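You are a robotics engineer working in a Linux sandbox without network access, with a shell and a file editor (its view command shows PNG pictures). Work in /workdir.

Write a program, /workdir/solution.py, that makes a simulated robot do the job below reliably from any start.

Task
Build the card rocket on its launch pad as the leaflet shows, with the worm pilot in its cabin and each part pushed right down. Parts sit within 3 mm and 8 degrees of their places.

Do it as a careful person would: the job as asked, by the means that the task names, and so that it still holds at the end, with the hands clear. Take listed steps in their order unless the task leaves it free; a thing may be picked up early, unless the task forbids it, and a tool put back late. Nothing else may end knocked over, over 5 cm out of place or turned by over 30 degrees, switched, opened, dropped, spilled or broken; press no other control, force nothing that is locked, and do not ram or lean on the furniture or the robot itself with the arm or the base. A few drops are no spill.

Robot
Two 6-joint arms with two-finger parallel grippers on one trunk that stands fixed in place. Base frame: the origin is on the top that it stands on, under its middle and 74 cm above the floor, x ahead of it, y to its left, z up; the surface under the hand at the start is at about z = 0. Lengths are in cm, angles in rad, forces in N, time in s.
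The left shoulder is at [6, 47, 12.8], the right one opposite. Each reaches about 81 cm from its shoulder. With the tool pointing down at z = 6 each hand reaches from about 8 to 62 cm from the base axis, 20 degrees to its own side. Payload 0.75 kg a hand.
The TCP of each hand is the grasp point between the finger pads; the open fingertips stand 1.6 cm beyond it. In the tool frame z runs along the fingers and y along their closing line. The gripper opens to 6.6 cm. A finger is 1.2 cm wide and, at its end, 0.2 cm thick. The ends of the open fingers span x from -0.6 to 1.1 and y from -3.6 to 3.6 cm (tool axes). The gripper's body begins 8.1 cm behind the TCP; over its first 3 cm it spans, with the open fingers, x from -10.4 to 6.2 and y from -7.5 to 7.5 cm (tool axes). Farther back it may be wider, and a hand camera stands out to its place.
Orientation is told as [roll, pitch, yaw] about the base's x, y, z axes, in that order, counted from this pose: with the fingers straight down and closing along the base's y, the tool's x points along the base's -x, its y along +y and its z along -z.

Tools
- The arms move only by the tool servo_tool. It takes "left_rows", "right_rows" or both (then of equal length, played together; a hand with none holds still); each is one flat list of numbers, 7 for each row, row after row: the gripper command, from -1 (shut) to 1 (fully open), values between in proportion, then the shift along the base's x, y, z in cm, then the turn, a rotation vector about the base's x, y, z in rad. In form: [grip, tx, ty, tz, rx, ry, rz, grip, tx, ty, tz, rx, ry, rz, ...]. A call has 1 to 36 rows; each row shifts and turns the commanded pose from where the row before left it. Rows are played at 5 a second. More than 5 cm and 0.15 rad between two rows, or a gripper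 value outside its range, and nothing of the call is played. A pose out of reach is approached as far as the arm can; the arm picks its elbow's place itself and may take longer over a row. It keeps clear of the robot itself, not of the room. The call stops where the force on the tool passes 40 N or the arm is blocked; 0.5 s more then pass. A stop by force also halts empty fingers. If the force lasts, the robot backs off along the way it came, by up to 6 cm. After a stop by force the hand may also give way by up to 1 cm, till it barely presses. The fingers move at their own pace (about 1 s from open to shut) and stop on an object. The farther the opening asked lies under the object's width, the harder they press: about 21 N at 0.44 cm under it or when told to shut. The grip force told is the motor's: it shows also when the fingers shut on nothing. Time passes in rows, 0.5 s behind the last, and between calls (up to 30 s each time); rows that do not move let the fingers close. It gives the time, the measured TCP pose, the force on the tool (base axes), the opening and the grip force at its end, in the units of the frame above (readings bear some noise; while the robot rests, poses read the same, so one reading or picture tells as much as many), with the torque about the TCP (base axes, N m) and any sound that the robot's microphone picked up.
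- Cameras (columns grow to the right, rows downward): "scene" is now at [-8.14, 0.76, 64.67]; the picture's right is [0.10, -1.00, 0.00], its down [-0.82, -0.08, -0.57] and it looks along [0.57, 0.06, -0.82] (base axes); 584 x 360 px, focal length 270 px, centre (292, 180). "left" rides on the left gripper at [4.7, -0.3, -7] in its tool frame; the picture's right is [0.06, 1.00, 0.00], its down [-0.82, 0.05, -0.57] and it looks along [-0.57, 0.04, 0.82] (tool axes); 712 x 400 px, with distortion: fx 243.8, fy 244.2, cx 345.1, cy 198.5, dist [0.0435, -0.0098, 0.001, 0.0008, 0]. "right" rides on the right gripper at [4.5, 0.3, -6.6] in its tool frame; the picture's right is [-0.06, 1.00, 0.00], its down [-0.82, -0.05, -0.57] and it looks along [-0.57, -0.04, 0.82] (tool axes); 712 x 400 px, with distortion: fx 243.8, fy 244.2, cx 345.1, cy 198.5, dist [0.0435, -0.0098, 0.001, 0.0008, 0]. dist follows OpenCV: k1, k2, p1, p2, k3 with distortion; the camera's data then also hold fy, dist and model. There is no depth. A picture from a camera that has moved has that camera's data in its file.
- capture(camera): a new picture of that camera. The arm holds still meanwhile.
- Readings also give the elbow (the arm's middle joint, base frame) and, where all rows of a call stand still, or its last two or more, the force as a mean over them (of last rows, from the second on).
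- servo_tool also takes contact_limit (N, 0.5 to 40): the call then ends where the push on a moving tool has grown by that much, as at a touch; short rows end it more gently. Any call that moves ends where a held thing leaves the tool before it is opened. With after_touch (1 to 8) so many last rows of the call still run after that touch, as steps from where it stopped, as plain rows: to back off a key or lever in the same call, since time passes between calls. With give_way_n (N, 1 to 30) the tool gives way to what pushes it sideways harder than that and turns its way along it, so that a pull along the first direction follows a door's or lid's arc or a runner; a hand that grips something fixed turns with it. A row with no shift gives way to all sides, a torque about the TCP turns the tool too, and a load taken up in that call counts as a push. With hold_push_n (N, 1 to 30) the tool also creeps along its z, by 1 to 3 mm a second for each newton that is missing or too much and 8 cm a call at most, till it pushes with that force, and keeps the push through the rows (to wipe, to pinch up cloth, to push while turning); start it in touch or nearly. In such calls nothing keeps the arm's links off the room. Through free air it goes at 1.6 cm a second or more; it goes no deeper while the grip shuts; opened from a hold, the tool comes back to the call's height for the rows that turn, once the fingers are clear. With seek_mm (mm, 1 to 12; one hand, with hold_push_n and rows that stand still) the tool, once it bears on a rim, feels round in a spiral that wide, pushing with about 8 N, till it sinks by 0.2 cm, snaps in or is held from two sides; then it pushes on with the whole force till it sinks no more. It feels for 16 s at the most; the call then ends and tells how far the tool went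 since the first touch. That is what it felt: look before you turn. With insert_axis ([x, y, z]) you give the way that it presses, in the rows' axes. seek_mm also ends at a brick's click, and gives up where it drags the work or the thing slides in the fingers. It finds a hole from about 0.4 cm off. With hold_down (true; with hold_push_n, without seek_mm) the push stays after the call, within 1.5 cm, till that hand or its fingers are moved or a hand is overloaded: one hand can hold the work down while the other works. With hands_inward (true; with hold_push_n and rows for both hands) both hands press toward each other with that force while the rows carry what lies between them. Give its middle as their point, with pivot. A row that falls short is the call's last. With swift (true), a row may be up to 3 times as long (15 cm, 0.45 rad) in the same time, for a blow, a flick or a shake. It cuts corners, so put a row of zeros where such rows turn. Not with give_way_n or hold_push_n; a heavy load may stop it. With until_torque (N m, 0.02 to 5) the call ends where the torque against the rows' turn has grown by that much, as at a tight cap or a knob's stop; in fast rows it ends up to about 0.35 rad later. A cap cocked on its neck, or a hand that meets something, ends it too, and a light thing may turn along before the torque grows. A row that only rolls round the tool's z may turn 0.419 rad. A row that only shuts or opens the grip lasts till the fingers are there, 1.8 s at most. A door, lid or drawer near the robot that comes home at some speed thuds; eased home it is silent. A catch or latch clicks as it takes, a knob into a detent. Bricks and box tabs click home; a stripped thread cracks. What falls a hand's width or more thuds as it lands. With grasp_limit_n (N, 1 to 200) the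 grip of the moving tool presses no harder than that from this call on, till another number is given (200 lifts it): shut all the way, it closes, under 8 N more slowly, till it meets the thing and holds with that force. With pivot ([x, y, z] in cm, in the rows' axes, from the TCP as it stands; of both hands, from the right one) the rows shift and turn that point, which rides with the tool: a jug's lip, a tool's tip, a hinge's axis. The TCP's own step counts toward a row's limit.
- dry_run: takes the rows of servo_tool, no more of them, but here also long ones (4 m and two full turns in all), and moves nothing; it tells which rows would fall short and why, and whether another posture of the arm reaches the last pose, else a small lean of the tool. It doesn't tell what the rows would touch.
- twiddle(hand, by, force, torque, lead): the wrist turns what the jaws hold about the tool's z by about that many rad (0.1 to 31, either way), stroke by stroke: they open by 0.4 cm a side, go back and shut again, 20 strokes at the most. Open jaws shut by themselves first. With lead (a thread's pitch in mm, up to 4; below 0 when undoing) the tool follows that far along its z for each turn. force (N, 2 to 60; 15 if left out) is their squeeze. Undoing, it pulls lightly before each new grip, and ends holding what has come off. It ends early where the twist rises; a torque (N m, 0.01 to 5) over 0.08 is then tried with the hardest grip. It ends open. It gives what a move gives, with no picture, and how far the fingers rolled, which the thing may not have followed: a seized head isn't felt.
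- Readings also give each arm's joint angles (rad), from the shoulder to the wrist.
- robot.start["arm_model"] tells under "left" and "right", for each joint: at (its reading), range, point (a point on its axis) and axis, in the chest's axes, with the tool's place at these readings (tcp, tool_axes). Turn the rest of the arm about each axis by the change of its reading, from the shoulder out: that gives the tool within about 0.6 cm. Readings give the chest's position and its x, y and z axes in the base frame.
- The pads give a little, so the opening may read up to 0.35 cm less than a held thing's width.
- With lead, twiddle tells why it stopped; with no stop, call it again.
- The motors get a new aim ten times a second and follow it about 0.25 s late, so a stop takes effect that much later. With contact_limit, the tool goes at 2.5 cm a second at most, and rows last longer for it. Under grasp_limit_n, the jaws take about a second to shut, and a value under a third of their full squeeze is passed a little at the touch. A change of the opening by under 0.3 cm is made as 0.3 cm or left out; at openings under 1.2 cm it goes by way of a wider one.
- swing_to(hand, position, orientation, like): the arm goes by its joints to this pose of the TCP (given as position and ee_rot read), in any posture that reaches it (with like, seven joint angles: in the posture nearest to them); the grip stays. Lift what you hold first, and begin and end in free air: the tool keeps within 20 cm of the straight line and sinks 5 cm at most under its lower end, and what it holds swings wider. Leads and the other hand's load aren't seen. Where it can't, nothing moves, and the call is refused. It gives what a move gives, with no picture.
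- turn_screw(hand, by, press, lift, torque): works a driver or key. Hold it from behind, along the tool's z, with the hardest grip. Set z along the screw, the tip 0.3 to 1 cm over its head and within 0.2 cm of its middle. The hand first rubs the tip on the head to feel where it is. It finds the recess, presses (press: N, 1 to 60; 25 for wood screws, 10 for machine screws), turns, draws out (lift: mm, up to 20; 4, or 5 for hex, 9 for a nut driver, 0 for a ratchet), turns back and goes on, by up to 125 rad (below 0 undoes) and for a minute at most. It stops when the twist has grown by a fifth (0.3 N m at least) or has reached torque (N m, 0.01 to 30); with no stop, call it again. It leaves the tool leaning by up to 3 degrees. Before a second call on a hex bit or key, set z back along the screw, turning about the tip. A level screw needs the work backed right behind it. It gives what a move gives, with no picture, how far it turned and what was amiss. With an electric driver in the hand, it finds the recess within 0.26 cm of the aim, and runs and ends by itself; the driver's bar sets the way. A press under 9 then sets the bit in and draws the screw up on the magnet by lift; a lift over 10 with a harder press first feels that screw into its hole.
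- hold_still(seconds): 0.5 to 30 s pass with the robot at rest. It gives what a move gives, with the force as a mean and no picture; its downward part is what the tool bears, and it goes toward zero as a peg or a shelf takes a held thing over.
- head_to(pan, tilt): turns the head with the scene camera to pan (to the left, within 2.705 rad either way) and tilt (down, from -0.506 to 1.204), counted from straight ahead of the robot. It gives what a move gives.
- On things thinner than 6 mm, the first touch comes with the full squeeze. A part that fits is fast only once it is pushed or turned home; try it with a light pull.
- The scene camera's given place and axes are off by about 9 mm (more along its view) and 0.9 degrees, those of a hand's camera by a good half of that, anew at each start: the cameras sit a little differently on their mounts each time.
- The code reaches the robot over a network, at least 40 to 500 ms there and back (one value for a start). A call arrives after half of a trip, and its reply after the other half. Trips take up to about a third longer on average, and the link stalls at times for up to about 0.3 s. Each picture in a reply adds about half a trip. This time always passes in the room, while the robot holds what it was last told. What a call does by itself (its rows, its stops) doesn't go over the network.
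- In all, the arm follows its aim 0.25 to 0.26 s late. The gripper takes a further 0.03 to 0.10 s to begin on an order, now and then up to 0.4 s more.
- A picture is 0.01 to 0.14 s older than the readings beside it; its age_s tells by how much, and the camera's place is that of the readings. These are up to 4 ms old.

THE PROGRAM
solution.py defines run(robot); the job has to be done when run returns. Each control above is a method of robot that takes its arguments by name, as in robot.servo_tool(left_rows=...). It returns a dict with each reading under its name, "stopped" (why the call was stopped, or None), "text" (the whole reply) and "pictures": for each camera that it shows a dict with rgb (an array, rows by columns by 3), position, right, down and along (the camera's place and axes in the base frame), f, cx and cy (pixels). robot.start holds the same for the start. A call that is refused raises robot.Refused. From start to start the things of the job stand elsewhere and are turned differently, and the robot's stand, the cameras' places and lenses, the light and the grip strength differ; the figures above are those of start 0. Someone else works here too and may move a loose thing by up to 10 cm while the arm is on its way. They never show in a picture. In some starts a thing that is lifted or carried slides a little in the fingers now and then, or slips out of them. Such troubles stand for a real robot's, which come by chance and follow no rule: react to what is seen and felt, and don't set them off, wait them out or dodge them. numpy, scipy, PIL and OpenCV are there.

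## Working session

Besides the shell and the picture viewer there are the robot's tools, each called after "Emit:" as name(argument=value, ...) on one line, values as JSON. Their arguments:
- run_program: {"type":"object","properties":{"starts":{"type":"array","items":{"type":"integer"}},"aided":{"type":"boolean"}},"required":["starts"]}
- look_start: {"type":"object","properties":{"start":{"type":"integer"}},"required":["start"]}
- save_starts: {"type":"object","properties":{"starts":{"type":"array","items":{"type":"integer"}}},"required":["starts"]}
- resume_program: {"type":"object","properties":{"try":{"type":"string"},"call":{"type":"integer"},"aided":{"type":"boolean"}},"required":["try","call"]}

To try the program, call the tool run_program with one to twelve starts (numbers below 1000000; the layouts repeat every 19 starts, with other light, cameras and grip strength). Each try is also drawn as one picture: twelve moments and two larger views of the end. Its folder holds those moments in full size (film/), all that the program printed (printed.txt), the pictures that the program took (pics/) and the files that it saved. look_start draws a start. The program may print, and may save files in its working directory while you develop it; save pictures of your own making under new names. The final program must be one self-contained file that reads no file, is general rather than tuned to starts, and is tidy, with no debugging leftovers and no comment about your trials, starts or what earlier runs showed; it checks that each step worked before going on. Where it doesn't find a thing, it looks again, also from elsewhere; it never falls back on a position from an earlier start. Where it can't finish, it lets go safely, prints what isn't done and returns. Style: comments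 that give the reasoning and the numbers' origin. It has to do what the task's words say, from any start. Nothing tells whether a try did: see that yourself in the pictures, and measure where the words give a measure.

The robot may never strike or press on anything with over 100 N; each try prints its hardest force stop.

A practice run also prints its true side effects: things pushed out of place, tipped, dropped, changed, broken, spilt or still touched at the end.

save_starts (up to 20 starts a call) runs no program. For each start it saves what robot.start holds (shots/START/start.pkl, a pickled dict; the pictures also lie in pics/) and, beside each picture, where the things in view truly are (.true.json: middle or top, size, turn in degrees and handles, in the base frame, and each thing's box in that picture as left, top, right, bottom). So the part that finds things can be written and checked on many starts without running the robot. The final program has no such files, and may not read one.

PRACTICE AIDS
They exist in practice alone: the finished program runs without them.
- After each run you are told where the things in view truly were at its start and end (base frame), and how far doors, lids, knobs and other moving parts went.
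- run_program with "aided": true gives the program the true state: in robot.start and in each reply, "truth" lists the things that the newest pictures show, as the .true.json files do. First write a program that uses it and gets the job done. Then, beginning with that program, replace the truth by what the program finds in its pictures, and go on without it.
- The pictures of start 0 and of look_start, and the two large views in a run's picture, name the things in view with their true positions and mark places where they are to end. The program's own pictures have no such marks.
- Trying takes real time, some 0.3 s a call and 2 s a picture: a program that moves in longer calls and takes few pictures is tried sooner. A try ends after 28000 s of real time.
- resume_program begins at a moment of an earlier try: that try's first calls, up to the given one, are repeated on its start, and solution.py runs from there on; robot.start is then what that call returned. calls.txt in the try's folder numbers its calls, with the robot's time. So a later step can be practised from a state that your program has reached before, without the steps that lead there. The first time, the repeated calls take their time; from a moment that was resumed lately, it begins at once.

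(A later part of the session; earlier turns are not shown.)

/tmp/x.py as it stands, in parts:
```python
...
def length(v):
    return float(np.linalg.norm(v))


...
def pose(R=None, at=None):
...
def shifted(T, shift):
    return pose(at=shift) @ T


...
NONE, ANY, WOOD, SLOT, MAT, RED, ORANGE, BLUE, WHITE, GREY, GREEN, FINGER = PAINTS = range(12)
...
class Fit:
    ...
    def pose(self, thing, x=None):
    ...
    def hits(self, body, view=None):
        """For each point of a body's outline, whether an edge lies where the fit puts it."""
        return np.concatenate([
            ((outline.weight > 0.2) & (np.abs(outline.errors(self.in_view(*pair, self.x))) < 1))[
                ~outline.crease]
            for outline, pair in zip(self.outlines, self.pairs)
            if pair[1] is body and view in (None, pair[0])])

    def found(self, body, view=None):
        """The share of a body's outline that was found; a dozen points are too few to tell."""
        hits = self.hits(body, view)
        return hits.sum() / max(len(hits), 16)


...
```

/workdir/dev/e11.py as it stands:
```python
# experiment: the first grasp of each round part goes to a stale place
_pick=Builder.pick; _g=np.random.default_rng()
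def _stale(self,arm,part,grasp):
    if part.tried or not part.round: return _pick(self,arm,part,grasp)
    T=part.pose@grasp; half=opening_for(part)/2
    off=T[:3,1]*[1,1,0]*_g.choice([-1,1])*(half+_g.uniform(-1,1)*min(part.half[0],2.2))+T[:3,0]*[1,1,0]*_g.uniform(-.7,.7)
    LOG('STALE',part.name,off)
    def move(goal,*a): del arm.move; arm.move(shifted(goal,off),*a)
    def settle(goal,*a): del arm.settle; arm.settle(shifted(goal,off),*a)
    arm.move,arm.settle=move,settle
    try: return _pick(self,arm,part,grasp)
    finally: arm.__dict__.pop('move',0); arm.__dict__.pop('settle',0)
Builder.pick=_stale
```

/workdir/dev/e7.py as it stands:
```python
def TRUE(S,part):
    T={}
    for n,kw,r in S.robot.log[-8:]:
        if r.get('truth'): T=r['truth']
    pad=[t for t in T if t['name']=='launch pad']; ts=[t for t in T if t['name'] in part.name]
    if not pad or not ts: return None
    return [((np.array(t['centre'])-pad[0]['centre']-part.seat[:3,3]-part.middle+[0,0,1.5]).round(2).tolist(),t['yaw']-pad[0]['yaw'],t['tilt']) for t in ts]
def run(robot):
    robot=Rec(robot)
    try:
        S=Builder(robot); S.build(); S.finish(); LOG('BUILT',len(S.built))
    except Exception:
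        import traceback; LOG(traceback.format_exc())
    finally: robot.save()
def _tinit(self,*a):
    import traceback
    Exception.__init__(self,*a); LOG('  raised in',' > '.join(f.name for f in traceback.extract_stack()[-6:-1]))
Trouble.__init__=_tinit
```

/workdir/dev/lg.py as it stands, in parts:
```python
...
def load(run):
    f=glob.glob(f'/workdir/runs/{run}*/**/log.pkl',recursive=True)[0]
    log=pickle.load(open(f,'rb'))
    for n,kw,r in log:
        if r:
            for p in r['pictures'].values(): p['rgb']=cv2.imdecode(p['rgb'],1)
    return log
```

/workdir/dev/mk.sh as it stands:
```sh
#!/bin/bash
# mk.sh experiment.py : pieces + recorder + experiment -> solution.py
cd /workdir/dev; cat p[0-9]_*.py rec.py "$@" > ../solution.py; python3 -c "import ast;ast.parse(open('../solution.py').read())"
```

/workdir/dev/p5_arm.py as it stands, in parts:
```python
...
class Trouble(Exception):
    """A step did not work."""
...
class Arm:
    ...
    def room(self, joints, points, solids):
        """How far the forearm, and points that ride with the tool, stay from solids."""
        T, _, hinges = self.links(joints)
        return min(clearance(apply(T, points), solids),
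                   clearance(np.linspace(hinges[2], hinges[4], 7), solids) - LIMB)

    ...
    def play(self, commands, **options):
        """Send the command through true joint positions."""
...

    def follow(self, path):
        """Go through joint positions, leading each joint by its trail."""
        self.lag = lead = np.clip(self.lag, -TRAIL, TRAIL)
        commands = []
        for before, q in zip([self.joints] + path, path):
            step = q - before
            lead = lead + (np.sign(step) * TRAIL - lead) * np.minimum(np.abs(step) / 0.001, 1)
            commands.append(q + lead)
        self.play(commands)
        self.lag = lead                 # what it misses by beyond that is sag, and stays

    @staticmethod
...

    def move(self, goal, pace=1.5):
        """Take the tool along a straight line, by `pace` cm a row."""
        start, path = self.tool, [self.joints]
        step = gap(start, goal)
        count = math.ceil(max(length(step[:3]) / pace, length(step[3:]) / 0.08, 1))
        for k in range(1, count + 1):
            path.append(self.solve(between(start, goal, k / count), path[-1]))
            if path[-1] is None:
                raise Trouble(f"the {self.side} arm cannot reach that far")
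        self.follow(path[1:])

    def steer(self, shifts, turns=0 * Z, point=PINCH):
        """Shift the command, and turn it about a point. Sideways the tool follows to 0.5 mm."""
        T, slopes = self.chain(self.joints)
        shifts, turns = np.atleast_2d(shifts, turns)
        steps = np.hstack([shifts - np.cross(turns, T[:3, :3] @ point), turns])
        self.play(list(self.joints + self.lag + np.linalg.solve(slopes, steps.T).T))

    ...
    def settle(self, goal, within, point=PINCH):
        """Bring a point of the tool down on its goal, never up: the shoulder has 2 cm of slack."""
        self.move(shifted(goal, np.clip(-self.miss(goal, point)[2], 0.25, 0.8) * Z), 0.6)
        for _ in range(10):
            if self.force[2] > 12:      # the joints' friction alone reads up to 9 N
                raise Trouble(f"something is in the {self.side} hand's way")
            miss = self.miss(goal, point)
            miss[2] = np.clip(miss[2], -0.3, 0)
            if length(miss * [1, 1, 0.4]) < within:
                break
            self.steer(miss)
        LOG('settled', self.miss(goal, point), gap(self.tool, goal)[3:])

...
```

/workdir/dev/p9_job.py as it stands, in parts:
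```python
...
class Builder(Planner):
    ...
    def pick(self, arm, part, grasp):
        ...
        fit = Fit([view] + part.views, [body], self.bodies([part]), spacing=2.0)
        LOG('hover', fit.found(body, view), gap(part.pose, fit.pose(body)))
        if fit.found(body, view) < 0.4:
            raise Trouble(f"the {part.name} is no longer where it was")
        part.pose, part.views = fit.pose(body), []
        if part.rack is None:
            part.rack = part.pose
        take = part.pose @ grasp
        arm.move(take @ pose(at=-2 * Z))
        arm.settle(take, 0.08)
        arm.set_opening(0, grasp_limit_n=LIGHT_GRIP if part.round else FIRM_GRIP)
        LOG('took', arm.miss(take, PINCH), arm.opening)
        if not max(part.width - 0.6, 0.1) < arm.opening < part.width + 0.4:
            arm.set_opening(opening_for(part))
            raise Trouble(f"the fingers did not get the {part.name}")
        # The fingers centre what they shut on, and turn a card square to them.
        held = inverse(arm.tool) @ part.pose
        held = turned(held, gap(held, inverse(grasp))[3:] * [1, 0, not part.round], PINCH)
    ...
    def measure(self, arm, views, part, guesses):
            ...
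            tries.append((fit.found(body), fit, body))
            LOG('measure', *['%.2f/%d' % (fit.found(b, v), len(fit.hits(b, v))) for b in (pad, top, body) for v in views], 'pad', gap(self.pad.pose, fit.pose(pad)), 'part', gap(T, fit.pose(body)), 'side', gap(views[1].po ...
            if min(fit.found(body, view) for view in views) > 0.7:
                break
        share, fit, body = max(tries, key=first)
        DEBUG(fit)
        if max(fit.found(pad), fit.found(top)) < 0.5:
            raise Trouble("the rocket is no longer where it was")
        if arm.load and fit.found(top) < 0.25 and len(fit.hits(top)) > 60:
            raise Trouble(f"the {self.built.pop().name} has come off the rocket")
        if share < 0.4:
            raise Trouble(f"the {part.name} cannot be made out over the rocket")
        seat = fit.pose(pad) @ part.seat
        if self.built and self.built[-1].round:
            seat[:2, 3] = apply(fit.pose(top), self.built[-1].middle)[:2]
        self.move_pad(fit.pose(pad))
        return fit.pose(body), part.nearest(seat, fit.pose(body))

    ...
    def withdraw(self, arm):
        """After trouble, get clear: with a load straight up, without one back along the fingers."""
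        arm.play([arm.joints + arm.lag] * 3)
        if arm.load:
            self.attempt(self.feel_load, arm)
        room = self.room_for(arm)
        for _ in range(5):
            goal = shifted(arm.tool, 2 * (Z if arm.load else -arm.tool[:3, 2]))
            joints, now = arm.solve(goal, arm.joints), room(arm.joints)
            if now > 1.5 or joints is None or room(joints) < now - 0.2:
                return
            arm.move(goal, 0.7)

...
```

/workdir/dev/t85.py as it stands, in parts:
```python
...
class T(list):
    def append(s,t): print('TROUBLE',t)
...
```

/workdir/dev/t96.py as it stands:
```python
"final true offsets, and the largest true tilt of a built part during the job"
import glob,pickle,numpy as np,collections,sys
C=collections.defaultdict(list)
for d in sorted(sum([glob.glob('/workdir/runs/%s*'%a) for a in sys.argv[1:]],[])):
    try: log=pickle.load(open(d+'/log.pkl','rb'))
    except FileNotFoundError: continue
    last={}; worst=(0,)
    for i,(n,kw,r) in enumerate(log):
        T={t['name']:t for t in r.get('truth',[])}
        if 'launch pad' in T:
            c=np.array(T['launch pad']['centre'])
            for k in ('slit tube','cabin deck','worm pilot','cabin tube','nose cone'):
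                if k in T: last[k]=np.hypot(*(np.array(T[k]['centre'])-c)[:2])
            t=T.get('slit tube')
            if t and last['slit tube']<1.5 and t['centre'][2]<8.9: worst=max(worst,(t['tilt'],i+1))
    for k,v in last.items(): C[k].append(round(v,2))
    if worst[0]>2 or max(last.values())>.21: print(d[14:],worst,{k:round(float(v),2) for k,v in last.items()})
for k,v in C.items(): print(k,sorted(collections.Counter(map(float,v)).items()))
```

```bash
cd /workdir/dev; cat rec.py lg.py hazard.py; ls ../runs | tail -50; du -sh ../runs; df -h /workdir | tail -1
```

```text
_OUT=[]
def LOG(*a):
    import sys,time
    np.set_printoptions(precision=3,suppress=True,linewidth=220)
    a=[round(float(v),3) if isinstance(v,(float,np.floating)) else v for v in a]
    if _OUT: print('[%d]'%len(_OUT[1].log),*a,file=_OUT[0],flush=True)
    else: print(*a)
class Rec:
    "development only: keeps every call and reply"
    def __init__(s,robot):
        s._r=robot; s.start=robot.start; s.Refused=robot.Refused; s.log=[('start',{},s._slim(robot.start))]; s.truth={}
        s._note_truth(robot.start); _OUT[:]=[open('out.txt','w'),s]
    def _note_truth(s,r):
        for t in r.get('truth',[]): s.truth[t['name']+(str(int(t['centre'][1]<s.mid(r))) if t['name']=='fin card' else '')]=t
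    def mid(s,r): return 0
    def _slim(s,r):
        r=dict(r); r['pictures']={k:{kk:(cv2.imencode('.png',np.ascontiguousarray(vv))[1] if kk=='rgb' else vv) for kk,vv in v.items()} for k,v in r.get('pictures',{}).items()}
        return r
    def __getattr__(s,n):
        f=getattr(s._r,n)
        def g(**kw):
            r=f(**kw); s.log.append((n,kw,s._slim(r))); s._note_truth(r); return r
        return g
    def save(s):
        import pickle
        pickle.dump(s.log,open('log.pkl','wb'))
def DEBUG(fit): pass
import pickle,cv2,numpy as np,glob
def load(run):
    f=glob.glob(f'/workdir/runs/{run}*/**/log.pkl',recursive=True)[0]
    log=pickle.load(open(f,'rb'))
    for n,kw,r in log:
        if r:
            for p in r['pictures'].values(): p['rgb']=cv2.imdecode(p['rgb'],1)
    return log
"hazard.py RUNPREFIX... : hard pushes, pad shifts, rocket tilts, loose parts that moved while no hand held them"
import glob,pickle,numpy as np,sys
for d in sorted(sum([glob.glob('/workdir/runs/%s*'%a) for a in sys.argv[1:]],[])):
    try: log=pickle.load(open(d+'/log.pkl','rb'))
    except FileNotFoundError: continue
    L=[l.strip() for l in open(d+'/out.txt') if l.startswith('[') and ' plan ' in l or ' aside ' in l]
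    def stage(i):
        s=[l for l in L if int(l[1:l.index(']')])<=i]
        return ' '.join(s[-1].split()[1:4]) if s else '-'
    F=[];prev={};ev=[];worst=(0,0);pad0=None
    for i,(n,kw,r) in enumerate(log):
        if n=='servo_tool':
            s='left' if 'left_rows' in kw else 'right'; F.append((r[s+'_wrist_force'][2],i+1))
        T={t['name']:t for t in r.get('truth',[]) if t['name'] not in('fin card',)}
        shut=[s for s in('left','right') if r.get(s+'_gripper_force',0)>3]
        for k,t in T.items():
            c=np.array(t['centre'])
            if k in prev and n=='servo_tool':
                dd=np.linalg.norm(c-prev[k][0])
                held=any(np.linalg.norm(c-r[s+'_position'])<7 for s in shut) and k!='launch pad'
                if dd>0.55 and not held and not prev[k][1]: ev.append('%s %.1f@%d'%(k,dd,i+1))
                prev[k]=c,held
            elif k not in prev: prev[k]=c,False
        t=T.get('slit tube');p=T.get('launch pad')
        if t and p and np.hypot(*(np.array(t['centre'])-p['centre'])[:2])<1.5 and t['centre'][2]<8.9: worst=max(worst,(t['tilt'],i+1))
    f=max(F); print(d[14:],'Fz %.0f@%d %s'%(*f,stage(f[1])),'| tilt %d@%d %s'%(*worst,stage(worst[1])),'|',ev[:8])
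031_start5713
031_start5714
031_start5717
031_start5718
032_start7600
032_start7601
032_start7602
032_start7603
032_start7606
032_start7610
032_start7613
032_start7615
032_start7616
032_start7617
033_start9501
033_start9505
033_start9516
033_start9517
033_start9520
033_start9524
033_start9535
033_start9536
033_start9543
033_start9555
034_start11400
034_start11402
034_start11404
034_start11407
034_start11408
034_start11409
034_start11411
034_start11412
034_start11414
034_start11418
035_start13301
035_start13303
035_start13306
035_start13310
035_start13313
035_start13315
035_start13316
035_start13317
035_start9505
035_start9535
036_start15200
036_start15202
036_start15207
036_start15211
036_start15212
036_start15215
14G	../runs
/dev/vda        252G   17G   65G  20% /
```

```bash
cd /workdir; grep -h "measure" runs/03[2-6]_*/printed.txt | head -20; grep -c measure runs/036_*/printed.txt
```

```text
Setback: the left arm stopped (stopped in row 1 (left hand): the force on the tool passed its limit at 40 N (the readings are from after the stop); the commanded pose is now the measured one).
Setback: the right arm stopped (stopped in row 4 (right hand): the force on the tool passed its limit at 54 N (the readings are from after the stop); the commanded pose is now the measured one).
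Setback: the right arm stopped (stopped in row 3 (right hand): the force on the tool passed its limit at 41 N (the readings are from after the stop); the commanded pose is now the measured one).
Setback: the left arm stopped (stopped in row 3 (left hand): the force on the tool passed its limit at 58 N (the readings are from after the stop); the commanded pose is now the measured one).
Setback: the right arm stopped (stopped in row 3 (right hand): the force on the tool passed its limit at 40 N (the readings are from after the stop); the commanded pose is now the measured one).
runs/036_start15200/printed.txt:0
runs/036_start15202/printed.txt:0
runs/036_start15207/printed.txt:1
runs/036_start15211/printed.txt:1
runs/036_start15212/printed.txt:0
runs/036_start15215/printed.txt:2
```

```bash
cd /workdir; grep -h "measure" runs/036_start15211/out.txt | cut -c1-100 | tail -32; cat > dev/t97.py <<'E'
import glob,re,numpy as np
# share of the top part found while a load is held
rows=[]
for d in sorted(glob.glob('/workdir/runs/03[1-6]*')):
    try: L=open(d+'/out.txt').read().split('\n')
    except: continue
    part=None
    for i,l in enumerate(L):
        w=l.split()
        if len(w)>2 and w[1]=='plan': part=' '.join(w[2:4])
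        if len(w)>2 and w[1]=='measure':
            v=[tuple(map(float,x.split('/'))) for x in w[2:8]]
            n=v[2][1]+v[3][1]; s=(v[2][0]*v[2][1]+v[3][0]*v[3][1])/max(n,1)
            nxt=[x.split()[1] for x in L[i+1:i+9] if x.startswith('[') and x.split()[1]!='measure']
            rows.append((part,s,n,d[14:],w[0],nxt[0] if nxt else ''))
import collections
by=collections.defaultdict(list)
for r in rows:
    if r[5] in('slide','TROUBLE','raised'): by[r[0].split()[0]].append(r)
for p,R in by.items():
    print(p,len(R),'n pct',np.percentile([r[2] for r in R],[0,5,50,95,100]))
    for r in sorted(R,key=lambda r:r[1])[:6]: print('   %.2f %d'%r[1:3],*r[3:])
E
python3 dev/t97.py
```

```text
[457] measure 0.90/154 1.00/84 0.80/172 0.92/98 0.77/124 1.00/23 pad [-0.112  0.118 -0.011  0.003  0
[461] measure 0.87/178 0.99/84 0.75/143 0.87/84 0.76/122 0.92/26 pad [ 0.021  0.006 -0.037  0.004  0
[468] measure 0.85/191 0.96/85 0.73/125 0.92/71 0.72/95 0.25/9 pad [ 0.026  0.065 -0.022  0.001  0.0
[468] measure 0.86/191 0.98/85 0.72/125 0.93/70 0.76/97 0.25/9 pad [ 0.026  0.065 -0.023  0.001  0.0
[468] measure 0.84/193 0.96/85 0.72/126 0.92/71 0.73/98 0.06/6 pad [ 0.026  0.065 -0.022  0.001  0.0
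[468] measure 0.85/191 0.96/85 0.72/124 0.93/70 0.16/94 0.12/3 pad [ 0.026  0.065 -0.022  0.001  0.0
[468] measure 0.85/191 0.96/85 0.74/123 0.93/70 0.73/95 0.25/9 pad [ 0.026  0.065 -0.021  0.001  0.0
[468] measure 0.85/191 0.96/85 0.72/123 0.93/70 0.04/109 0.12/6 pad [ 0.026  0.065 -0.022  0.001  0.
[468] measure 0.85/191 0.98/85 0.72/125 0.86/76 0.14/145 0.12/4 pad [ 0.026  0.065 -0.023  0.001  0.
[472] measure 0.93/159 1.00/81 0.80/121 0.91/77 0.86/87 0.73/48 pad [-0.002 -0.002  0.034  0.001  0.
[498] measure 0.95/61 0.96/93 0.42/31 0.68/57 0.79/391 0.89/142 pad [-0.009  0.024 -0.086 -0.001  0.
[504] measure 0.98/83 0.96/99 0.00/0 0.00/0 0.75/391 0.81/173 pad [-0.041 -0.019 -0.058 -0.     0.00
[518] measure 0.94/95 0.97/100 0.00/14 0.00/0 0.83/396 0.85/143 pad [-0.031 -0.037  0.015 -0.004  0.
[522] measure 0.96/85 0.96/102 0.00/18 0.00/0 0.87/295 0.93/215 pad [ 0.006 -0.027  0.01  -0.     0.
[535] TROUBLE the right arm stopped (stopped in row 3 (right hand): the force on the tool passed its
[564] measure 0.97/90 0.96/26 0.73/247 0.82/190 0.72/138 0.74/46 pad [-0.002  0.05  -0.018 -0.002  0
[569] measure 0.96/84 0.96/23 0.78/247 0.82/194 0.72/138 0.67/46 pad [ 0.023  0.037 -0.049 -0.001  0
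[569] measure 0.96/85 0.96/23 0.78/250 0.83/194 0.72/138 0.67/46 pad [ 0.023  0.037 -0.05  -0.001  0
[569] measure 0.97/86 0.91/23 0.79/249 0.81/193 0.72/139 0.65/46 pad [ 0.023  0.038 -0.052 -0.001  0
[569] measure 0.98/84 1.00/23 0.80/245 0.82/195 0.73/138 0.66/50 pad [ 0.023  0.036 -0.044 -0.001  0
[569] measure 0.96/84 1.00/23 0.77/246 0.83/195 0.73/140 0.67/46 pad [ 0.023  0.036 -0.048 -0.001  0
[569] measure 0.96/84 1.00/23 0.77/247 0.83/195 0.71/140 0.67/46 pad [ 0.023  0.036 -0.047 -0.001  0
[569] measure 0.98/87 1.00/23 0.75/254 0.73/208 0.06/145 0.12/34 pad [ 0.021  0.027 -0.025 -0.001  0
[576] measure 0.97/96 0.90/20 0.86/237 0.91/183 0.79/139 0.64/22 pad [-0.05  -0.09  -0.013 -0.002  0
[576] measure 0.96/97 0.90/20 0.85/237 0.91/183 0.79/139 0.64/22 pad [-0.05  -0.093 -0.011 -0.002  0
[576] measure 0.97/96 0.95/19 0.85/207 0.90/182 0.64/119 0.62/29 pad [-0.052 -0.1    0.002 -0.002  0
[576] measure 0.95/96 0.90/20 0.87/237 0.91/180 0.83/139 0.62/24 pad [-0.051 -0.097 -0.004 -0.002  0
[576] measure 0.96/97 0.90/20 0.86/237 0.90/183 0.79/138 0.64/22 pad [-0.05  -0.094 -0.009 -0.002  0
[576] measure 0.97/97 0.90/20 0.85/237 0.90/185 0.81/138 0.68/22 pad [-0.05  -0.091 -0.011 -0.002  0
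[576] measure 0.96/95 0.90/21 0.72/249 0.78/194 0.05/146 0.09/32 pad [-0.054 -0.106  0.018 -0.002  0
[584] measure 0.96/102 0.95/20 0.86/209 0.92/153 0.80/133 0.95/40 pad [ 0.039  0.048 -0.008 -0.     
[588] measure 0.94/96 0.95/20 0.89/150 0.94/163 0.99/98 1.00/77 pad [-0.031 -0.043  0.037 -0.001  0.
red 328 n pct [503.  522.4 629.  710.9 733. ]
   0.05 601 034_start11402 [66] raised
   0.06 606 034_start11402 [66] raised
   0.57 541 034_start11402 [59] slide
   0.59 518 034_start11402 [59] slide
   0.59 517 034_start11402 [59] slide
   0.60 515 034_start11402 [59] slide
orange 497 n pct [ 74.  101.8 162.  228.  249. ]
   0.31 214 033_start9516 [143] slide
   0.31 215 033_start9516 [143] slide
   0.31 208 033_start9516 [143] slide
   0.31 211 033_start9516 [143] slide
   0.31 210 033_start9516 [143] slide
   0.32 209 033_start9516 [143] slide
slit 730 n pct [ 65.  82. 102. 144. 193.]
   0.43 95 033_start9516 [190] slide
   0.52 136 031_start5713 [176] slide
   0.52 67 031_start5704 [230] slide
   0.52 67 031_start5704 [230] slide
   0.54 65 031_start5704 [230] slide
   0.54 67 031_start5704 [230] slide
cabin 1593 n pct [  0.   0. 293. 378. 411.]
   0.00 7 031_start3817 [365] slide
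   0.00 0 031_start5703 [357] slide
   0.00 0 031_start5703 [357] slide
   0.00 0 031_start5703 [357] slide
   0.00 0 031_start5703 [357] slide
   0.00 0 031_start5703 [357] slide
worm 832 n pct [134. 161. 207. 246. 278.]
   0.63 266 032_start7600 [299] slide
   0.64 190 035_start9505 [312] slide
   0.65 253 031_start5714 [292] slide
   0.65 199 032_start7615 [285] slide
   0.65 191 035_start9505 [312] slide
   0.65 184 032_start7616 [313] slide
nose 714 n pct [238.   316.65 396.   473.35 519.  ]
   0.58 518 034_start11412 [407] slide
   0.59 511 034_start11412 [396] slide
   0.60 455 036_start15202 [501] slide
   0.60 503 036_start15202 [501] slide
   0.61 416 032_start7601 [412] slide
   0.61 436 031_start5718 [438] slide
```

```bash
cd /workdir; cat > dev/t98.py <<'E'
import glob,pickle,numpy as np
# force along z after every free-air move of the runs (first servo call after 'hover', and all)
A=[];B=[]
for d in sorted(glob.glob('/workdir/runs/03[45]*')):
    log=pickle.load(open(d+'/log.pkl','rb'))
    for l in open(d+'/out.txt'):
        w=l.split()
        if len(w)>2 and w[1]=='hover':
            i=int(w[0][1:-1])
            for k,dst in((0,A),(1,B)):
                n,kw,r=log[i+k]
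                if n=='servo_tool':
                    s='left' if 'left_rows' in kw else 'right'; dst.append(r[s+'_wrist_force'])
for X in(A,B):
    X=np.array(X); print(len(X)); print(np.percentile(X,[0,1,5,50,95,99,100],axis=0).round(1))
E
timeout 500 python3 dev/t98.py
```

```text
147
[[ -8.4 -13.1  -4. ]
 [ -6.7  -7.4  -0.3]
 [ -3.   -1.9   1.9]
 [  0.6   0.6   3.6]
 [  1.8   2.2   4.7]
 [  2.1   6.2   5. ]
 [  2.4  13.7   5.1]]
147
[[ -8.9 -14.6  -2.2]
 [ -7.1 -11.3  -1.4]
 [ -6.   -6.   -0.1]
 [ -0.2   0.7   3.2]
 [  1.8   6.9   4.7]
 [  2.3  10.7   4.9]
 [  2.5  14.1   5.2]]
```

```bash
cd /workdir; cat >> dev/t97.py <<'E'
print('cabin: low share by n')
R=[r for r in by['cabin'] if r[1]<0.4]
for r in sorted(R,key=lambda r:-r[2])[:25]: print('   %.2f %d'%r[1:3],*r[3:])
print('first looks')
seen=set()
F=[]
for r in by['cabin']:
    if r[3] not in seen: seen.add(r[3]); F.append(r)
print(np.percentile([r[2] for r in F],[0,5,25,50,100]),np.percentile([r[1] for r in F],[0,5,25,50,100]))
E
python3 dev/t97.py | sed -n '/^cabin: low/,$p'; grep -n "^\[40[0-9]\]\|^\[39[0-9]\]" runs/036_start15211/out.txt | cut -c1-170
```

```text
cabin: low share by n
   0.33 137 032_start7615 [328] slide
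   0.35 135 036_start15202 [439] slide
   0.36 131 034_start11408 [408] slide
   0.33 130 032_start7615 [328] slide
   0.36 127 032_start7602 [355] slide
   0.34 124 031_start5709 [416] slide
   0.38 118 034_start11409 [396] slide
   0.30 112 036_start15207 [418] slide
   0.28 111 035_start13306 [369] slide
   0.40 110 034_start11411 [329] slide
   0.38 108 032_start7617 [330] slide
   0.39 107 032_start7602 [355] slide
   0.37 103 032_start7606 [348] slide
   0.32 97 032_start7610 [330] slide
   0.35 96 035_start13306 [369] slide
   0.27 95 033_start9501 [368] slide
   0.33 94 035_start9505 [342] slide
   0.31 83 033_start9501 [368] slide
   0.34 80 035_start9505 [342] slide
   0.39 77 035_start9505 [342] slide
   0.35 76 032_start7610 [330] slide
   0.40 67 032_start7610 [330] slide
   0.33 67 033_start9501 [368] slide
   0.25 65 036_start15211 [408] raised
   0.04 55 032_start7610 [351] slide
first looks
[298.   315.75 328.75 345.5  401.  ] [0.74243077 0.75991594 0.78902125 0.81281954 0.89479769]
342:[391] in hand cabin tube 0.964 [-0.002  0.002  0.036] [-0.021  0.053  0.02 ] 4.57
343:[395] measure 0.87/53 0.95/66 0.55/42 0.73/67 0.92/304 0.79/172 pad [ 0.089 -0.195 -0.194  0.002 -0.001 -0.003] part [ 0.01  -0.008  0.006  0.     0.     0.04 ] side 
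344:[395] slide cabin tube [ 0.003  0.004 -0.006] [ 0.023 -0.    -0.033]
345:[395] off [-0.033 -0.131 -8.319] [ 0.035 -0.023 -0.004]
346:[406] settled [0.114 0.058 0.216] [-0.021  0.006 -0.004]
347:[408] measure 0.98/106 0.99/73 0.25/65 0.00/0 0.71/304 0.93/197 pad [-0.068  0.034 -0.132  0.    -0.001 -0.001] part [ 0.016 -0.019  0.024 -0.003 -0.004 -0.003] side 
348:[408]   raised in attempt > advance > insert > take_aim > measure
349:[408] TROUBLE the worm pilot has come off the rocket
```

```bash
cd /workdir/dev; cp p5_arm.py old/p5_036.py; cp p9_job.py old/p9_036.py
python3 - <<'E'
s=open('p5_arm.py').read()
s=s.replace('''    def follow(self, path):
        """Go through joint positions, leading each joint by its trail."""
''','''    def feel_way(self):
        if self.force[2] > 12:          # the joints' friction alone reads up to 9 N
            raise Trouble(f"something is in the {self.side} hand's way")

    def follow(self, path, wary=False):
        """Go through joint positions, leading each joint by its trail.

        If wary, it feels after each whether it has landed on something.
        """
''')
s=s.replace('''        self.play(commands)
        self.lag = lead                 # what it misses by beyond that is sag, and stays
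''','''        if wary:
            for command in commands:
                self.play([command])
                self.feel_way()
        else:
            self.play(commands)
        self.lag = lead                 # what it misses by beyond that is sag, and stays
''')
s=s.replace('''    def move(self, goal, pace=1.5):''','''    def move(self, goal, pace=1.5, wary=False):''')
s=s.replace('''        self.follow(path[1:])
''','''        self.follow(path[1:], wary)
''')
s=s.replace('''        self.move(shifted(goal, np.clip(-self.miss(goal, point)[2], 0.25, 0.8) * Z), 0.6)
        for _ in range(10):
            if self.force[2] > 12:      # the joints' friction alone reads up to 9 N
                raise Trouble(f"something is in the {self.side} hand's way")
            miss = self.miss(goal, point)
            miss[2] = np.clip(miss[2], -0.3, 0)
            if length(miss * [1, 1, 0.4]) < within:
                break
            self.steer(miss)
''','''        above = shifted(goal, np.clip(-self.miss(goal, point)[2], 0.25, 0.8) * Z)
        self.move(above, 0.6, wary=not self.load)
        for _ in range(10):
            self.feel_way()
            miss = self.miss(goal, point)
            miss[2] = np.clip(miss[2], -0.3, 0)
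            if length(miss * [1, 1, 0.4]) < within:
                break
            self.steer(miss)
''')
open('p5_arm.py','w').write(s)
s=open('p9_job.py').read()
s=s.replace('''        arm.move(take @ pose(at=-2 * Z))
''','''        arm.move(take @ pose(at=-2 * Z), 0.7, wary=True)
''')
s=s.replace('''        if arm.load and fit.found(top) < 0.25 and len(fit.hits(top)) > 60:
''','''        # Of the pilot's 300 points of outline, the cabin's windows show too few to go by.
        shown = len(fit.hits(top)) > (200 if part.paint == WHITE else 60)
        if arm.load and shown and fit.found(top) < 0.25:
''')
open('p9_job.py','w').write(s)
s=open('e11.py').read()
s=s.replace("def move(goal,*a): del arm.move; arm.move(shifted(goal,off),*a)","def move(goal,*a,**k): del arm.move; arm.move(shifted(goal,off),*a,**k)")
open('e11.py','w').write(s)
E
diff old/p5_036.py p5_arm.py; diff old/p9_036.py p9_job.py; ./mk.sh e7.py e11.py
```

```text
209,210c209,217
<     def follow(self, path):
<         """Go through joint positions, leading each joint by its trail."""
---
>     def feel_way(self):
>         if self.force[2] > 12:          # the joints' friction alone reads up to 9 N
>             raise Trouble(f"something is in the {self.side} hand's way")
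> 
>     def follow(self, path, wary=False):
>         """Go through joint positions, leading each joint by its trail.
> 
>         If wary, it feels after each whether it has landed on something.
>         """
217c224,229
<         self.play(commands)
---
>         if wary:
>             for command in commands:
>                 self.play([command])
>                 self.feel_way()
>         else:
>             self.play(commands)
229c241
<     def move(self, goal, pace=1.5):
---
>     def move(self, goal, pace=1.5, wary=False):
238c250
<         self.follow(path[1:])
---
>         self.follow(path[1:], wary)
252c264,265
<         self.move(shifted(goal, np.clip(-self.miss(goal, point)[2], 0.25, 0.8) * Z), 0.6)
---
>         above = shifted(goal, np.clip(-self.miss(goal, point)[2], 0.25, 0.8) * Z)
>         self.move(above, 0.6, wary=not self.load)
254,255c267
<             if self.force[2] > 12:      # the joints' friction alone reads up to 9 N
<                 raise Trouble(f"something is in the {self.side} hand's way")
---
>             self.feel_way()
61c61
<         arm.move(take @ pose(at=-2 * Z))
---
>         arm.move(take @ pose(at=-2 * Z), 0.7, wary=True)
145c145,147
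<         if arm.load and fit.found(top) < 0.25 and len(fit.hits(top)) > 60:
---
>         # Of the pilot's 300 points of outline, the cabin's windows show too few to go by.
>         shown = len(fit.hits(top)) > (200 if part.paint == WHITE else 60)
>         if arm.load and shown and fit.found(top) < 0.25:
```

```bash
cd /workdir/dev; python3 - <<'E'
s=open('p9_job.py').read()
old='''            if now > 1.5 or joints is None or room(joints) < now - 0.2:
                return
'''
new='''            free = now > 1.5 and arm.force[2] < 6       # it may bear on something unseen
            if free or joints is None or room(joints) < now - 0.2:
                return
'''
assert old in s
open('p9_job.py','w').write(s.replace(old,new))
E
./mk.sh e7.py e11.py; cat sumry.py | head -40
```

```text
"compact summary of runs: setbacks, slides, worst true errors"
import sys,re,numpy as np
for d in sys.argv[1:]:
    out=[];pushed=False;worst=0;n={};last=None
    for l in open(d+'/out.txt'):
        l=l.strip()
        if ' push ' in l: pushed=True
        m=re.search(r'(slide|in hand) ([a-z ]+) (?:\S+ )?\[(.*?)\] \[(.*?)\]',l)
        if m:
            a,b=(np.array(m.group(k).split(),float) for k in (3,4))
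            if m.group(1)=='slide': n[m.group(2)]=n.get(m.group(2),0)+1
            if not pushed and (np.abs(a).max()>0.4 or np.abs(b[:2]).max()>0.1): out.append(l[:110])
            pushed=False
        if 'TROUBLE' in l or 'Error' in l or 'DROP' in l: out.append(l[:150])
        m=re.search(r'placed ([a-z ]+) \[(.*?)\] (\S+) (\S+) (.*)',l)
        if m:
            a=np.array(m.group(2).split(),float)
            if np.linalg.norm(a)>0.17 or float(m.group(3))>2.5 or abs(float(m.group(4)))>3.5: out.append(l[:130])
        if 'BUILT' in l: last=l
    print(d.split('/')[-1],last,'looks',list(n.values())); print(''.join('     '+o+'\n' for o in out),end='')
```

Emit:
run_program(starts=[17100,17102,17107,17111,17112,17115], aided=true)

```text
start 17100: the program ran to its end; ended at 1011 s after 740 calls; force stops 0; side effects: none; picture: runs/037_start17100/film.png
truly, at the start (base frame, cm): launch pad middle [33.6, -0.2, 2.4], turned -89.0 degrees; fin card middle [20.0, 7.6, 3.6], turned -89.0 degrees; fin card middle [20.3, -8.4, 3.6], turned -89.0 degrees; slit tube middle [29.0, 25.3, 4.0], turned 72.0 degrees; cabin deck middle [43.2, -14.9, 2.7], turned -12.0 degrees; worm pilot middle [23.5, -16.3, 3.4], turned -116.0 degrees; cabin tube middle [37.4, 16.4, 4.1], turned 19.0 degrees; nose cone middle [32.4, -21.4, 4.2], turned -157.0 degrees; rocket project board middle [41.1, -0.1, 1.2], turned -89.0 degrees; rocket leaflet middle [57.0, 0.2, 14.2], turned -89.0 degrees
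truly, at the end (base frame, cm): launch pad middle [33.7, -0.2, 2.4], turned -91.0 degrees; fin card middle [33.7, -0.3, 5.4], turned -91.0 degrees; fin card middle [33.7, -0.3, 5.4], turned 179.0 degrees; slit tube middle [33.7, -0.3, 8.4], turned 179.0 degrees; cabin deck middle [33.8, -0.3, 12.3], turned 45.0 degrees; worm pilot middle [33.8, -0.3, 15.5], turned -92.0 degrees; cabin tube middle [33.8, -0.3, 16.2], turned 0.0 degrees; nose cone middle [33.8, -0.4, 21.5], turned -132.0 degrees; blue tape gun middle [31.4, 67.7, 2.9], turned 5.0 degrees; rocket project board middle [41.2, -0.1, 1.2], turned -89.0 degrees
Setback: the fingers did not get the slit tube.
Setback: something is in the right hand's way.
Setback: the fingers did not get the worm pilot.
Setback: something is in the left hand's way.
Setback: the fingers did not get the nose cone.
The rocket is built.

start 17102: the program ran to its end; ended at 814 s after 635 calls; force stops 0; side effects: none; picture: runs/037_start17102/film.png
truly, at the start (base frame, cm): launch pad middle [38.7, -2.5, 2.4], turned -90.0 degrees; fin card middle [25.2, 5.5, 3.6], turned -90.0 degrees; fin card middle [25.2, -10.5, 3.6], turned -90.0 degrees; slit tube middle [32.5, 25.0, 3.6], turned 55.0 degrees; cabin deck middle [25.6, -26.6, 2.3], turned -163.0 degrees; worm pilot middle [32.4, -21.0, 3.4], turned 100.0 degrees; cabin tube middle [41.9, 14.9, 4.1], turned -101.0 degrees; nose cone middle [38.6, -23.8, 4.2], turned 101.0 degrees; rocket project board middle [46.2, -2.5, 1.2], turned -90.0 degrees; rocket leaflet middle [62.1, -2.5, 14.2], turned -90.0 degrees
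truly, at the end (base frame, cm): launch pad middle [38.7, -2.5, 2.4], turned -90.0 degrees; fin card middle [38.8, -2.5, 5.4], turned -90.0 degrees; fin card middle [38.8, -2.5, 5.4], turned -180.0 degrees; slit tube middle [38.8, -2.5, 8.4], turned 90.0 degrees; cabin deck middle [38.8, -2.5, 12.3], turned -72.0 degrees; worm pilot middle [38.9, -2.5, 15.5], turned -90.0 degrees; cabin tube middle [38.8, -2.5, 16.2], turned -90.0 degrees; nose cone middle [38.8, -2.6, 21.5], turned 137.0 degrees; blue tape gun middle [31.4, 67.7, 2.9], turned 5.0 degrees; rocket project board middle [46.2, -2.5, 1.2], turned -90.0 degrees
Setback: the fingers did not get the slit tube.
Setback: something is in the right hand's way.
Setback: something is in the right hand's way.
Setback: the fingers did not get the cabin tube.
The rocket is built.

start 17107: the program ran to its end; ended at 1006 s after 678 calls; force stops 0; side effects: none; picture: runs/037_start17107/film.png
truly, at the start (base frame, cm): launch pad middle [28.7, -7.5, 2.4], turned -90.0 degrees; fin card middle [15.2, 0.5, 3.6], turned -90.0 degrees; fin card middle [15.2, -15.5, 3.6], turned -90.0 degrees; slit tube middle [39.1, 18.7, 3.6], turned 3.0 degrees; cabin deck middle [30.3, -32.3, 2.2], turned 78.0 degrees; worm pilot middle [17.5, -25.9, 3.4], turned 116.0 degrees; cabin tube middle [15.9, 14.7, 4.1], turned -176.0 degrees; nose cone middle [28.2, -24.5, 4.2], turned -90.0 degrees; blue tape gun middle [21.4, 62.7, 2.9], turned 5.0 degrees; rocket leaflet middle [52.1, -7.5, 14.2], turned -90.0 degrees; rocket project board middle [36.2, -7.5, 1.2], turned -90.0 degrees
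truly, at the end (base frame, cm): launch pad middle [28.7, -7.4, 2.4], turned -91.0 degrees; fin card middle [28.7, -7.4, 5.4], turned -91.0 degrees; fin card middle [28.7, -7.4, 5.4], turned 179.0 degrees; slit tube middle [28.7, -7.4, 8.4], turned -1.0 degrees; cabin deck middle [28.7, -7.5, 12.3], turned 53.0 degrees; worm pilot middle [28.7, -7.4, 15.5], turned -90.0 degrees; cabin tube middle [28.7, -7.5, 16.2], turned 179.0 degrees; nose cone middle [28.7, -7.5, 21.5], turned -89.0 degrees; rocket project board middle [36.2, -7.5, 1.2], turned -90.0 degrees; rocket leaflet middle [52.1, -7.5, 14.2], turned -90.0 degrees; blue tape gun middle [21.4, 62.7, 2.9], turned 5.0 degrees
Setback: the fingers did not get the slit tube.
Setback: the right arm stopped (stopped in row 5 (right hand): the held thing left the tool; the commanded pose is now the measured one).
Setback: the cabin deck has slipped out of the fingers.
Setback: something is in the right hand's way.
Setback: the fingers did not get the cabin tube.
The rocket is built.

start 17111: the program ran to its end; ended at 809 s after 650 calls; force stops 0; side effects: none; picture: runs/037_start17111/film.png
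truly, at the start (base frame, cm): launch pad middle [35.3, -0.1, 2.4], turned -81.0 degrees; fin card middle [20.8, 5.8, 3.6], turned -81.0 degrees; fin card middle [23.2, -10.1, 3.6], turned -81.0 degrees; slit tube middle [32.4, 25.4, 4.0], turned -177.0 degrees; cabin deck middle [46.4, -21.5, 2.7], turned 20.0 degrees; worm pilot middle [30.4, -23.7, 3.4], turned 37.0 degrees; cabin tube middle [19.9, 20.7, 4.1], turned 63.0 degrees; nose cone middle [23.1, -22.6, 4.2], turned -18.0 degrees; rocket project board middle [42.7, 1.0, 1.2], turned -81.0 degrees; rocket leaflet middle [58.4, 3.5, 14.2], turned -81.0 degrees
truly, at the end (base frame, cm): launch pad middle [35.5, -0.4, 2.4], turned -81.0 degrees; fin card middle [35.5, -0.4, 5.4], turned -81.0 degrees; slit tube middle [35.4, -0.4, 8.4], turned 99.0 degrees; cabin deck middle [35.4, -0.5, 12.3], turned 77.0 degrees; worm pilot middle [35.4, -0.6, 15.5], turned -80.0 degrees; cabin tube middle [35.4, -0.5, 16.2], turned -81.0 degrees; nose cone middle [35.4, -0.5, 21.5], turned -49.0 degrees; blue tape gun middle [31.4, 67.7, 2.9], turned 5.0 degrees; rocket project board middle [42.8, 1.0, 1.2], turned -81.0 degrees
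Setback: the fingers did not get the slit tube.
Setback: something is in the right hand's way.
Setback: something is in the right hand's way.
Setback: something is in the left hand's way.
Setback: something is in the right hand's way.
The rocket is built.

start 17112: the program ran to its end; ended at 784 s after 620 calls; force stops 0; side effects: none; picture: runs/037_start17112/film.png
truly, at the start (base frame, cm): launch pad middle [33.4, -1.3, 2.4], turned -81.0 degrees; fin card middle [18.8, 4.5, 3.6], turned -81.0 degrees; fin card middle [21.2, -11.3, 3.6], turned -81.0 degrees; slit tube middle [26.2, 20.1, 4.5], turned -144.0 degrees; cabin deck middle [42.4, -24.6, 2.3], turned 99.0 degrees; worm pilot middle [33.7, -16.1, 3.4], turned -175.0 degrees; cabin tube middle [27.4, 12.3, 4.1], turned -167.0 degrees; nose cone middle [34.0, -21.4, 4.2], turned 15.0 degrees; rocket project board middle [40.8, -0.2, 1.2], turned -81.0 degrees; rocket leaflet middle [56.4, 2.3, 14.2], turned -81.0 degrees
truly, at the end (base frame, cm): launch pad middle [33.3, -1.3, 2.4], turned -81.0 degrees; fin card middle [33.3, -1.3, 5.4], turned -81.0 degrees; slit tube middle [33.3, -1.3, 8.4], turned -81.0 degrees; cabin deck middle [33.3, -1.4, 12.3], turned -172.0 degrees; worm pilot middle [33.3, -1.4, 15.5], turned -81.0 degrees; cabin tube middle [33.3, -1.4, 16.2], turned -172.0 degrees; nose cone middle [33.3, -1.5, 21.5], turned 57.0 degrees; blue tape gun middle [31.3, 67.7, 2.9], turned 5.0 degrees; rocket project board middle [40.8, -0.2, 1.2], turned -81.0 degrees
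Setback: the fingers did not get the slit tube.
Setback: something is in the right hand's way.
Setback: something is in the right hand's way.
Setback: the fingers did not get the cabin tube.
Setback: the fingers did not get the nose cone.
The rocket is built.

start 17115: the program ran to its end; ended at 931 s after 667 calls; force stops 0; side effects: none; picture: runs/037_start17115/film.png
truly, at the start (base frame, cm): launch pad middle [33.0, -8.6, 2.4], turned -93.0 degrees; fin card middle [19.9, 0.0, 3.6], turned -93.0 degrees; fin card middle [19.1, -16.0, 3.6], turned -93.0 degrees; slit tube middle [19.0, 18.5, 3.6], turned -49.0 degrees; cabin deck middle [13.8, -20.2, 2.7], turned -165.0 degrees; worm pilot middle [29.3, -29.1, 3.4], turned -116.0 degrees; cabin tube middle [40.8, 19.8, 3.2], turned 136.0 degrees; nose cone middle [21.3, -30.4, 4.2], turned 74.0 degrees; rocket project board middle [40.5, -9.0, 1.2], turned -93.0 degrees; rocket leaflet middle [56.3, -9.7, 14.2], turned -93.0 degrees
truly, at the end (base frame, cm): launch pad middle [33.0, -8.6, 2.4], turned -93.0 degrees; fin card middle [33.0, -8.6, 5.4], turned -93.0 degrees; fin card middle [33.0, -8.6, 5.4], turned 177.0 degrees; slit tube middle [32.9, -8.6, 8.4], turned -3.0 degrees; cabin deck middle [32.9, -8.5, 12.3], turned -135.0 degrees; worm pilot middle [32.9, -8.6, 15.5], turned -91.0 degrees; cabin tube middle [32.9, -8.5, 16.2], turned 177.0 degrees; nose cone middle [32.9, -8.6, 21.5], turned -135.0 degrees; rocket project board middle [40.5, -9.0, 1.2], turned -93.0 degrees; blue tape gun middle [26.4, 62.7, 2.9], turned 5.0 degrees; rocket leaflet middle [56.3, -9.7, 14.2], turned -93.0 degrees
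Setback: the fingers did not get the slit tube.
Setback: something is in the right hand's way.
Setback: the fingers did not get the cabin tube.
Setback: the fingers did not get the nose cone.
The rocket is built.
```

```bash
cd /workdir; timeout 250 python3 dev/hazard.py 037; timeout 200 python3 dev/t96.py 037; python3 dev/sumry.py runs/037_*
```

```text
037_start17100 Fz 15@577 plan cabin tube | tilt 1@359 plan cabin deck | ['slit tube 8.6@203', 'worm pilot 3.1@388', 'nose cone 0.6@663', 'nose cone 0.9@664', 'nose cone 0.8@665', 'nose cone 0.7@666', 'nose cone 0.7@667']
037_start17102 Fz 25@295 plan cabin deck | tilt 1@261 plan slit tube | ['worm pilot 0.8@381']
037_start17107 Fz 14@152 plan orange fin | tilt 1@597 plan cabin tube | ['slit tube 0.6@189', 'cabin deck 1.0@277', 'worm pilot 3.3@364']
037_start17111 Fz 17@283 plan cabin deck | tilt 2@567 plan cabin tube | ['worm pilot 4.7@370', 'worm pilot 0.7@371', 'cabin tube 6.4@494']
037_start17112 Fz 17@273 plan cabin deck | tilt 2@505 plan cabin tube | ['cabin deck 0.6@503', 'nose cone 0.8@539', 'nose cone 0.7@540']
037_start17115 Fz 13@296 plan cabin deck | tilt 1@346 plan cabin deck | ['nose cone 0.6@545', 'nose cone 0.6@546', 'nose cone 7.3@547']
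037_start17100 (1, 359) {'slit tube': 0.1, 'cabin deck': 0.14, 'worm pilot': 0.14, 'cabin tube': 0.14, 'nose cone': 0.22}
037_start17111 (2, 567) {'slit tube': 0.1, 'cabin deck': 0.14, 'worm pilot': 0.22, 'cabin tube': 0.14, 'nose cone': 0.14}
slit tube [(0.0, 2), (0.1, 4)]
cabin deck [(0.1, 3), (0.14, 3)]
worm pilot [(0.0, 1), (0.1, 2), (0.14, 1), (0.2, 1), (0.22, 1)]
cabin tube [(0.1, 3), (0.14, 3)]
nose cone [(0.1, 2), (0.14, 2), (0.2, 1), (0.22, 1)]
037_start17100 [741] BUILT 7 looks [3, 3, 4, 3, 3, 3, 3]
     [193] TROUBLE the fingers did not get the slit tube
     [305] TROUBLE something is in the right hand's way
     [397] TROUBLE the fingers did not get the worm pilot
     [577] TROUBLE something is in the left hand's way
     [677] TROUBLE the fingers did not get the nose cone
037_start17102 [636] BUILT 7 looks [3, 3, 3, 3, 3, 4, 3]
     [203] TROUBLE the fingers did not get the slit tube
     [295] TROUBLE something is in the right hand's way
     [378] TROUBLE something is in the right hand's way
     [498] TROUBLE the fingers did not get the cabin tube
037_start17107 [679] BUILT 7 looks [3, 3, 3, 3, 3, 3, 6]
     [118] slide orange fin card [-0.018 -0.002  0.448] [ 0.001 -0.089  0.001]
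     [187] TROUBLE the fingers did not get the slit tube
     [280] TROUBLE the right arm stopped (stopped in row 5 (right hand): the held thing left the tool; the commanded pose is now the measured one)
     [282] TROUBLE the cabin deck has slipped out of the fingers
     [369] TROUBLE something is in the right hand's way
     [544] TROUBLE the fingers did not get the cabin tube
037_start17111 [651] BUILT 7 looks [3, 3, 3, 3, 3, 3, 3]
     [185] TROUBLE the fingers did not get the slit tube
     [283] TROUBLE something is in the right hand's way
     [367] TROUBLE something is in the right hand's way
     [492] TROUBLE something is in the left hand's way
     [591] TROUBLE something is in the right hand's way
037_start17112 [621] BUILT 7 looks [3, 3, 3, 3, 3, 3, 3]
     [177] TROUBLE the fingers did not get the slit tube
     [273] TROUBLE something is in the right hand's way
     [368] TROUBLE something is in the right hand's way
     [452] TROUBLE the fingers did not get the cabin tube
     [554] TROUBLE the fingers did not get the nose cone
037_start17115 [668] BUILT 7 looks [3, 3, 3, 3, 3, 4, 3]
     [197] TROUBLE the fingers did not get the slit tube
     [296] TROUBLE something is in the right hand's way
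     [453] TROUBLE the fingers did not get the cabin tube
     [553] TROUBLE the fingers did not get the nose cone
```

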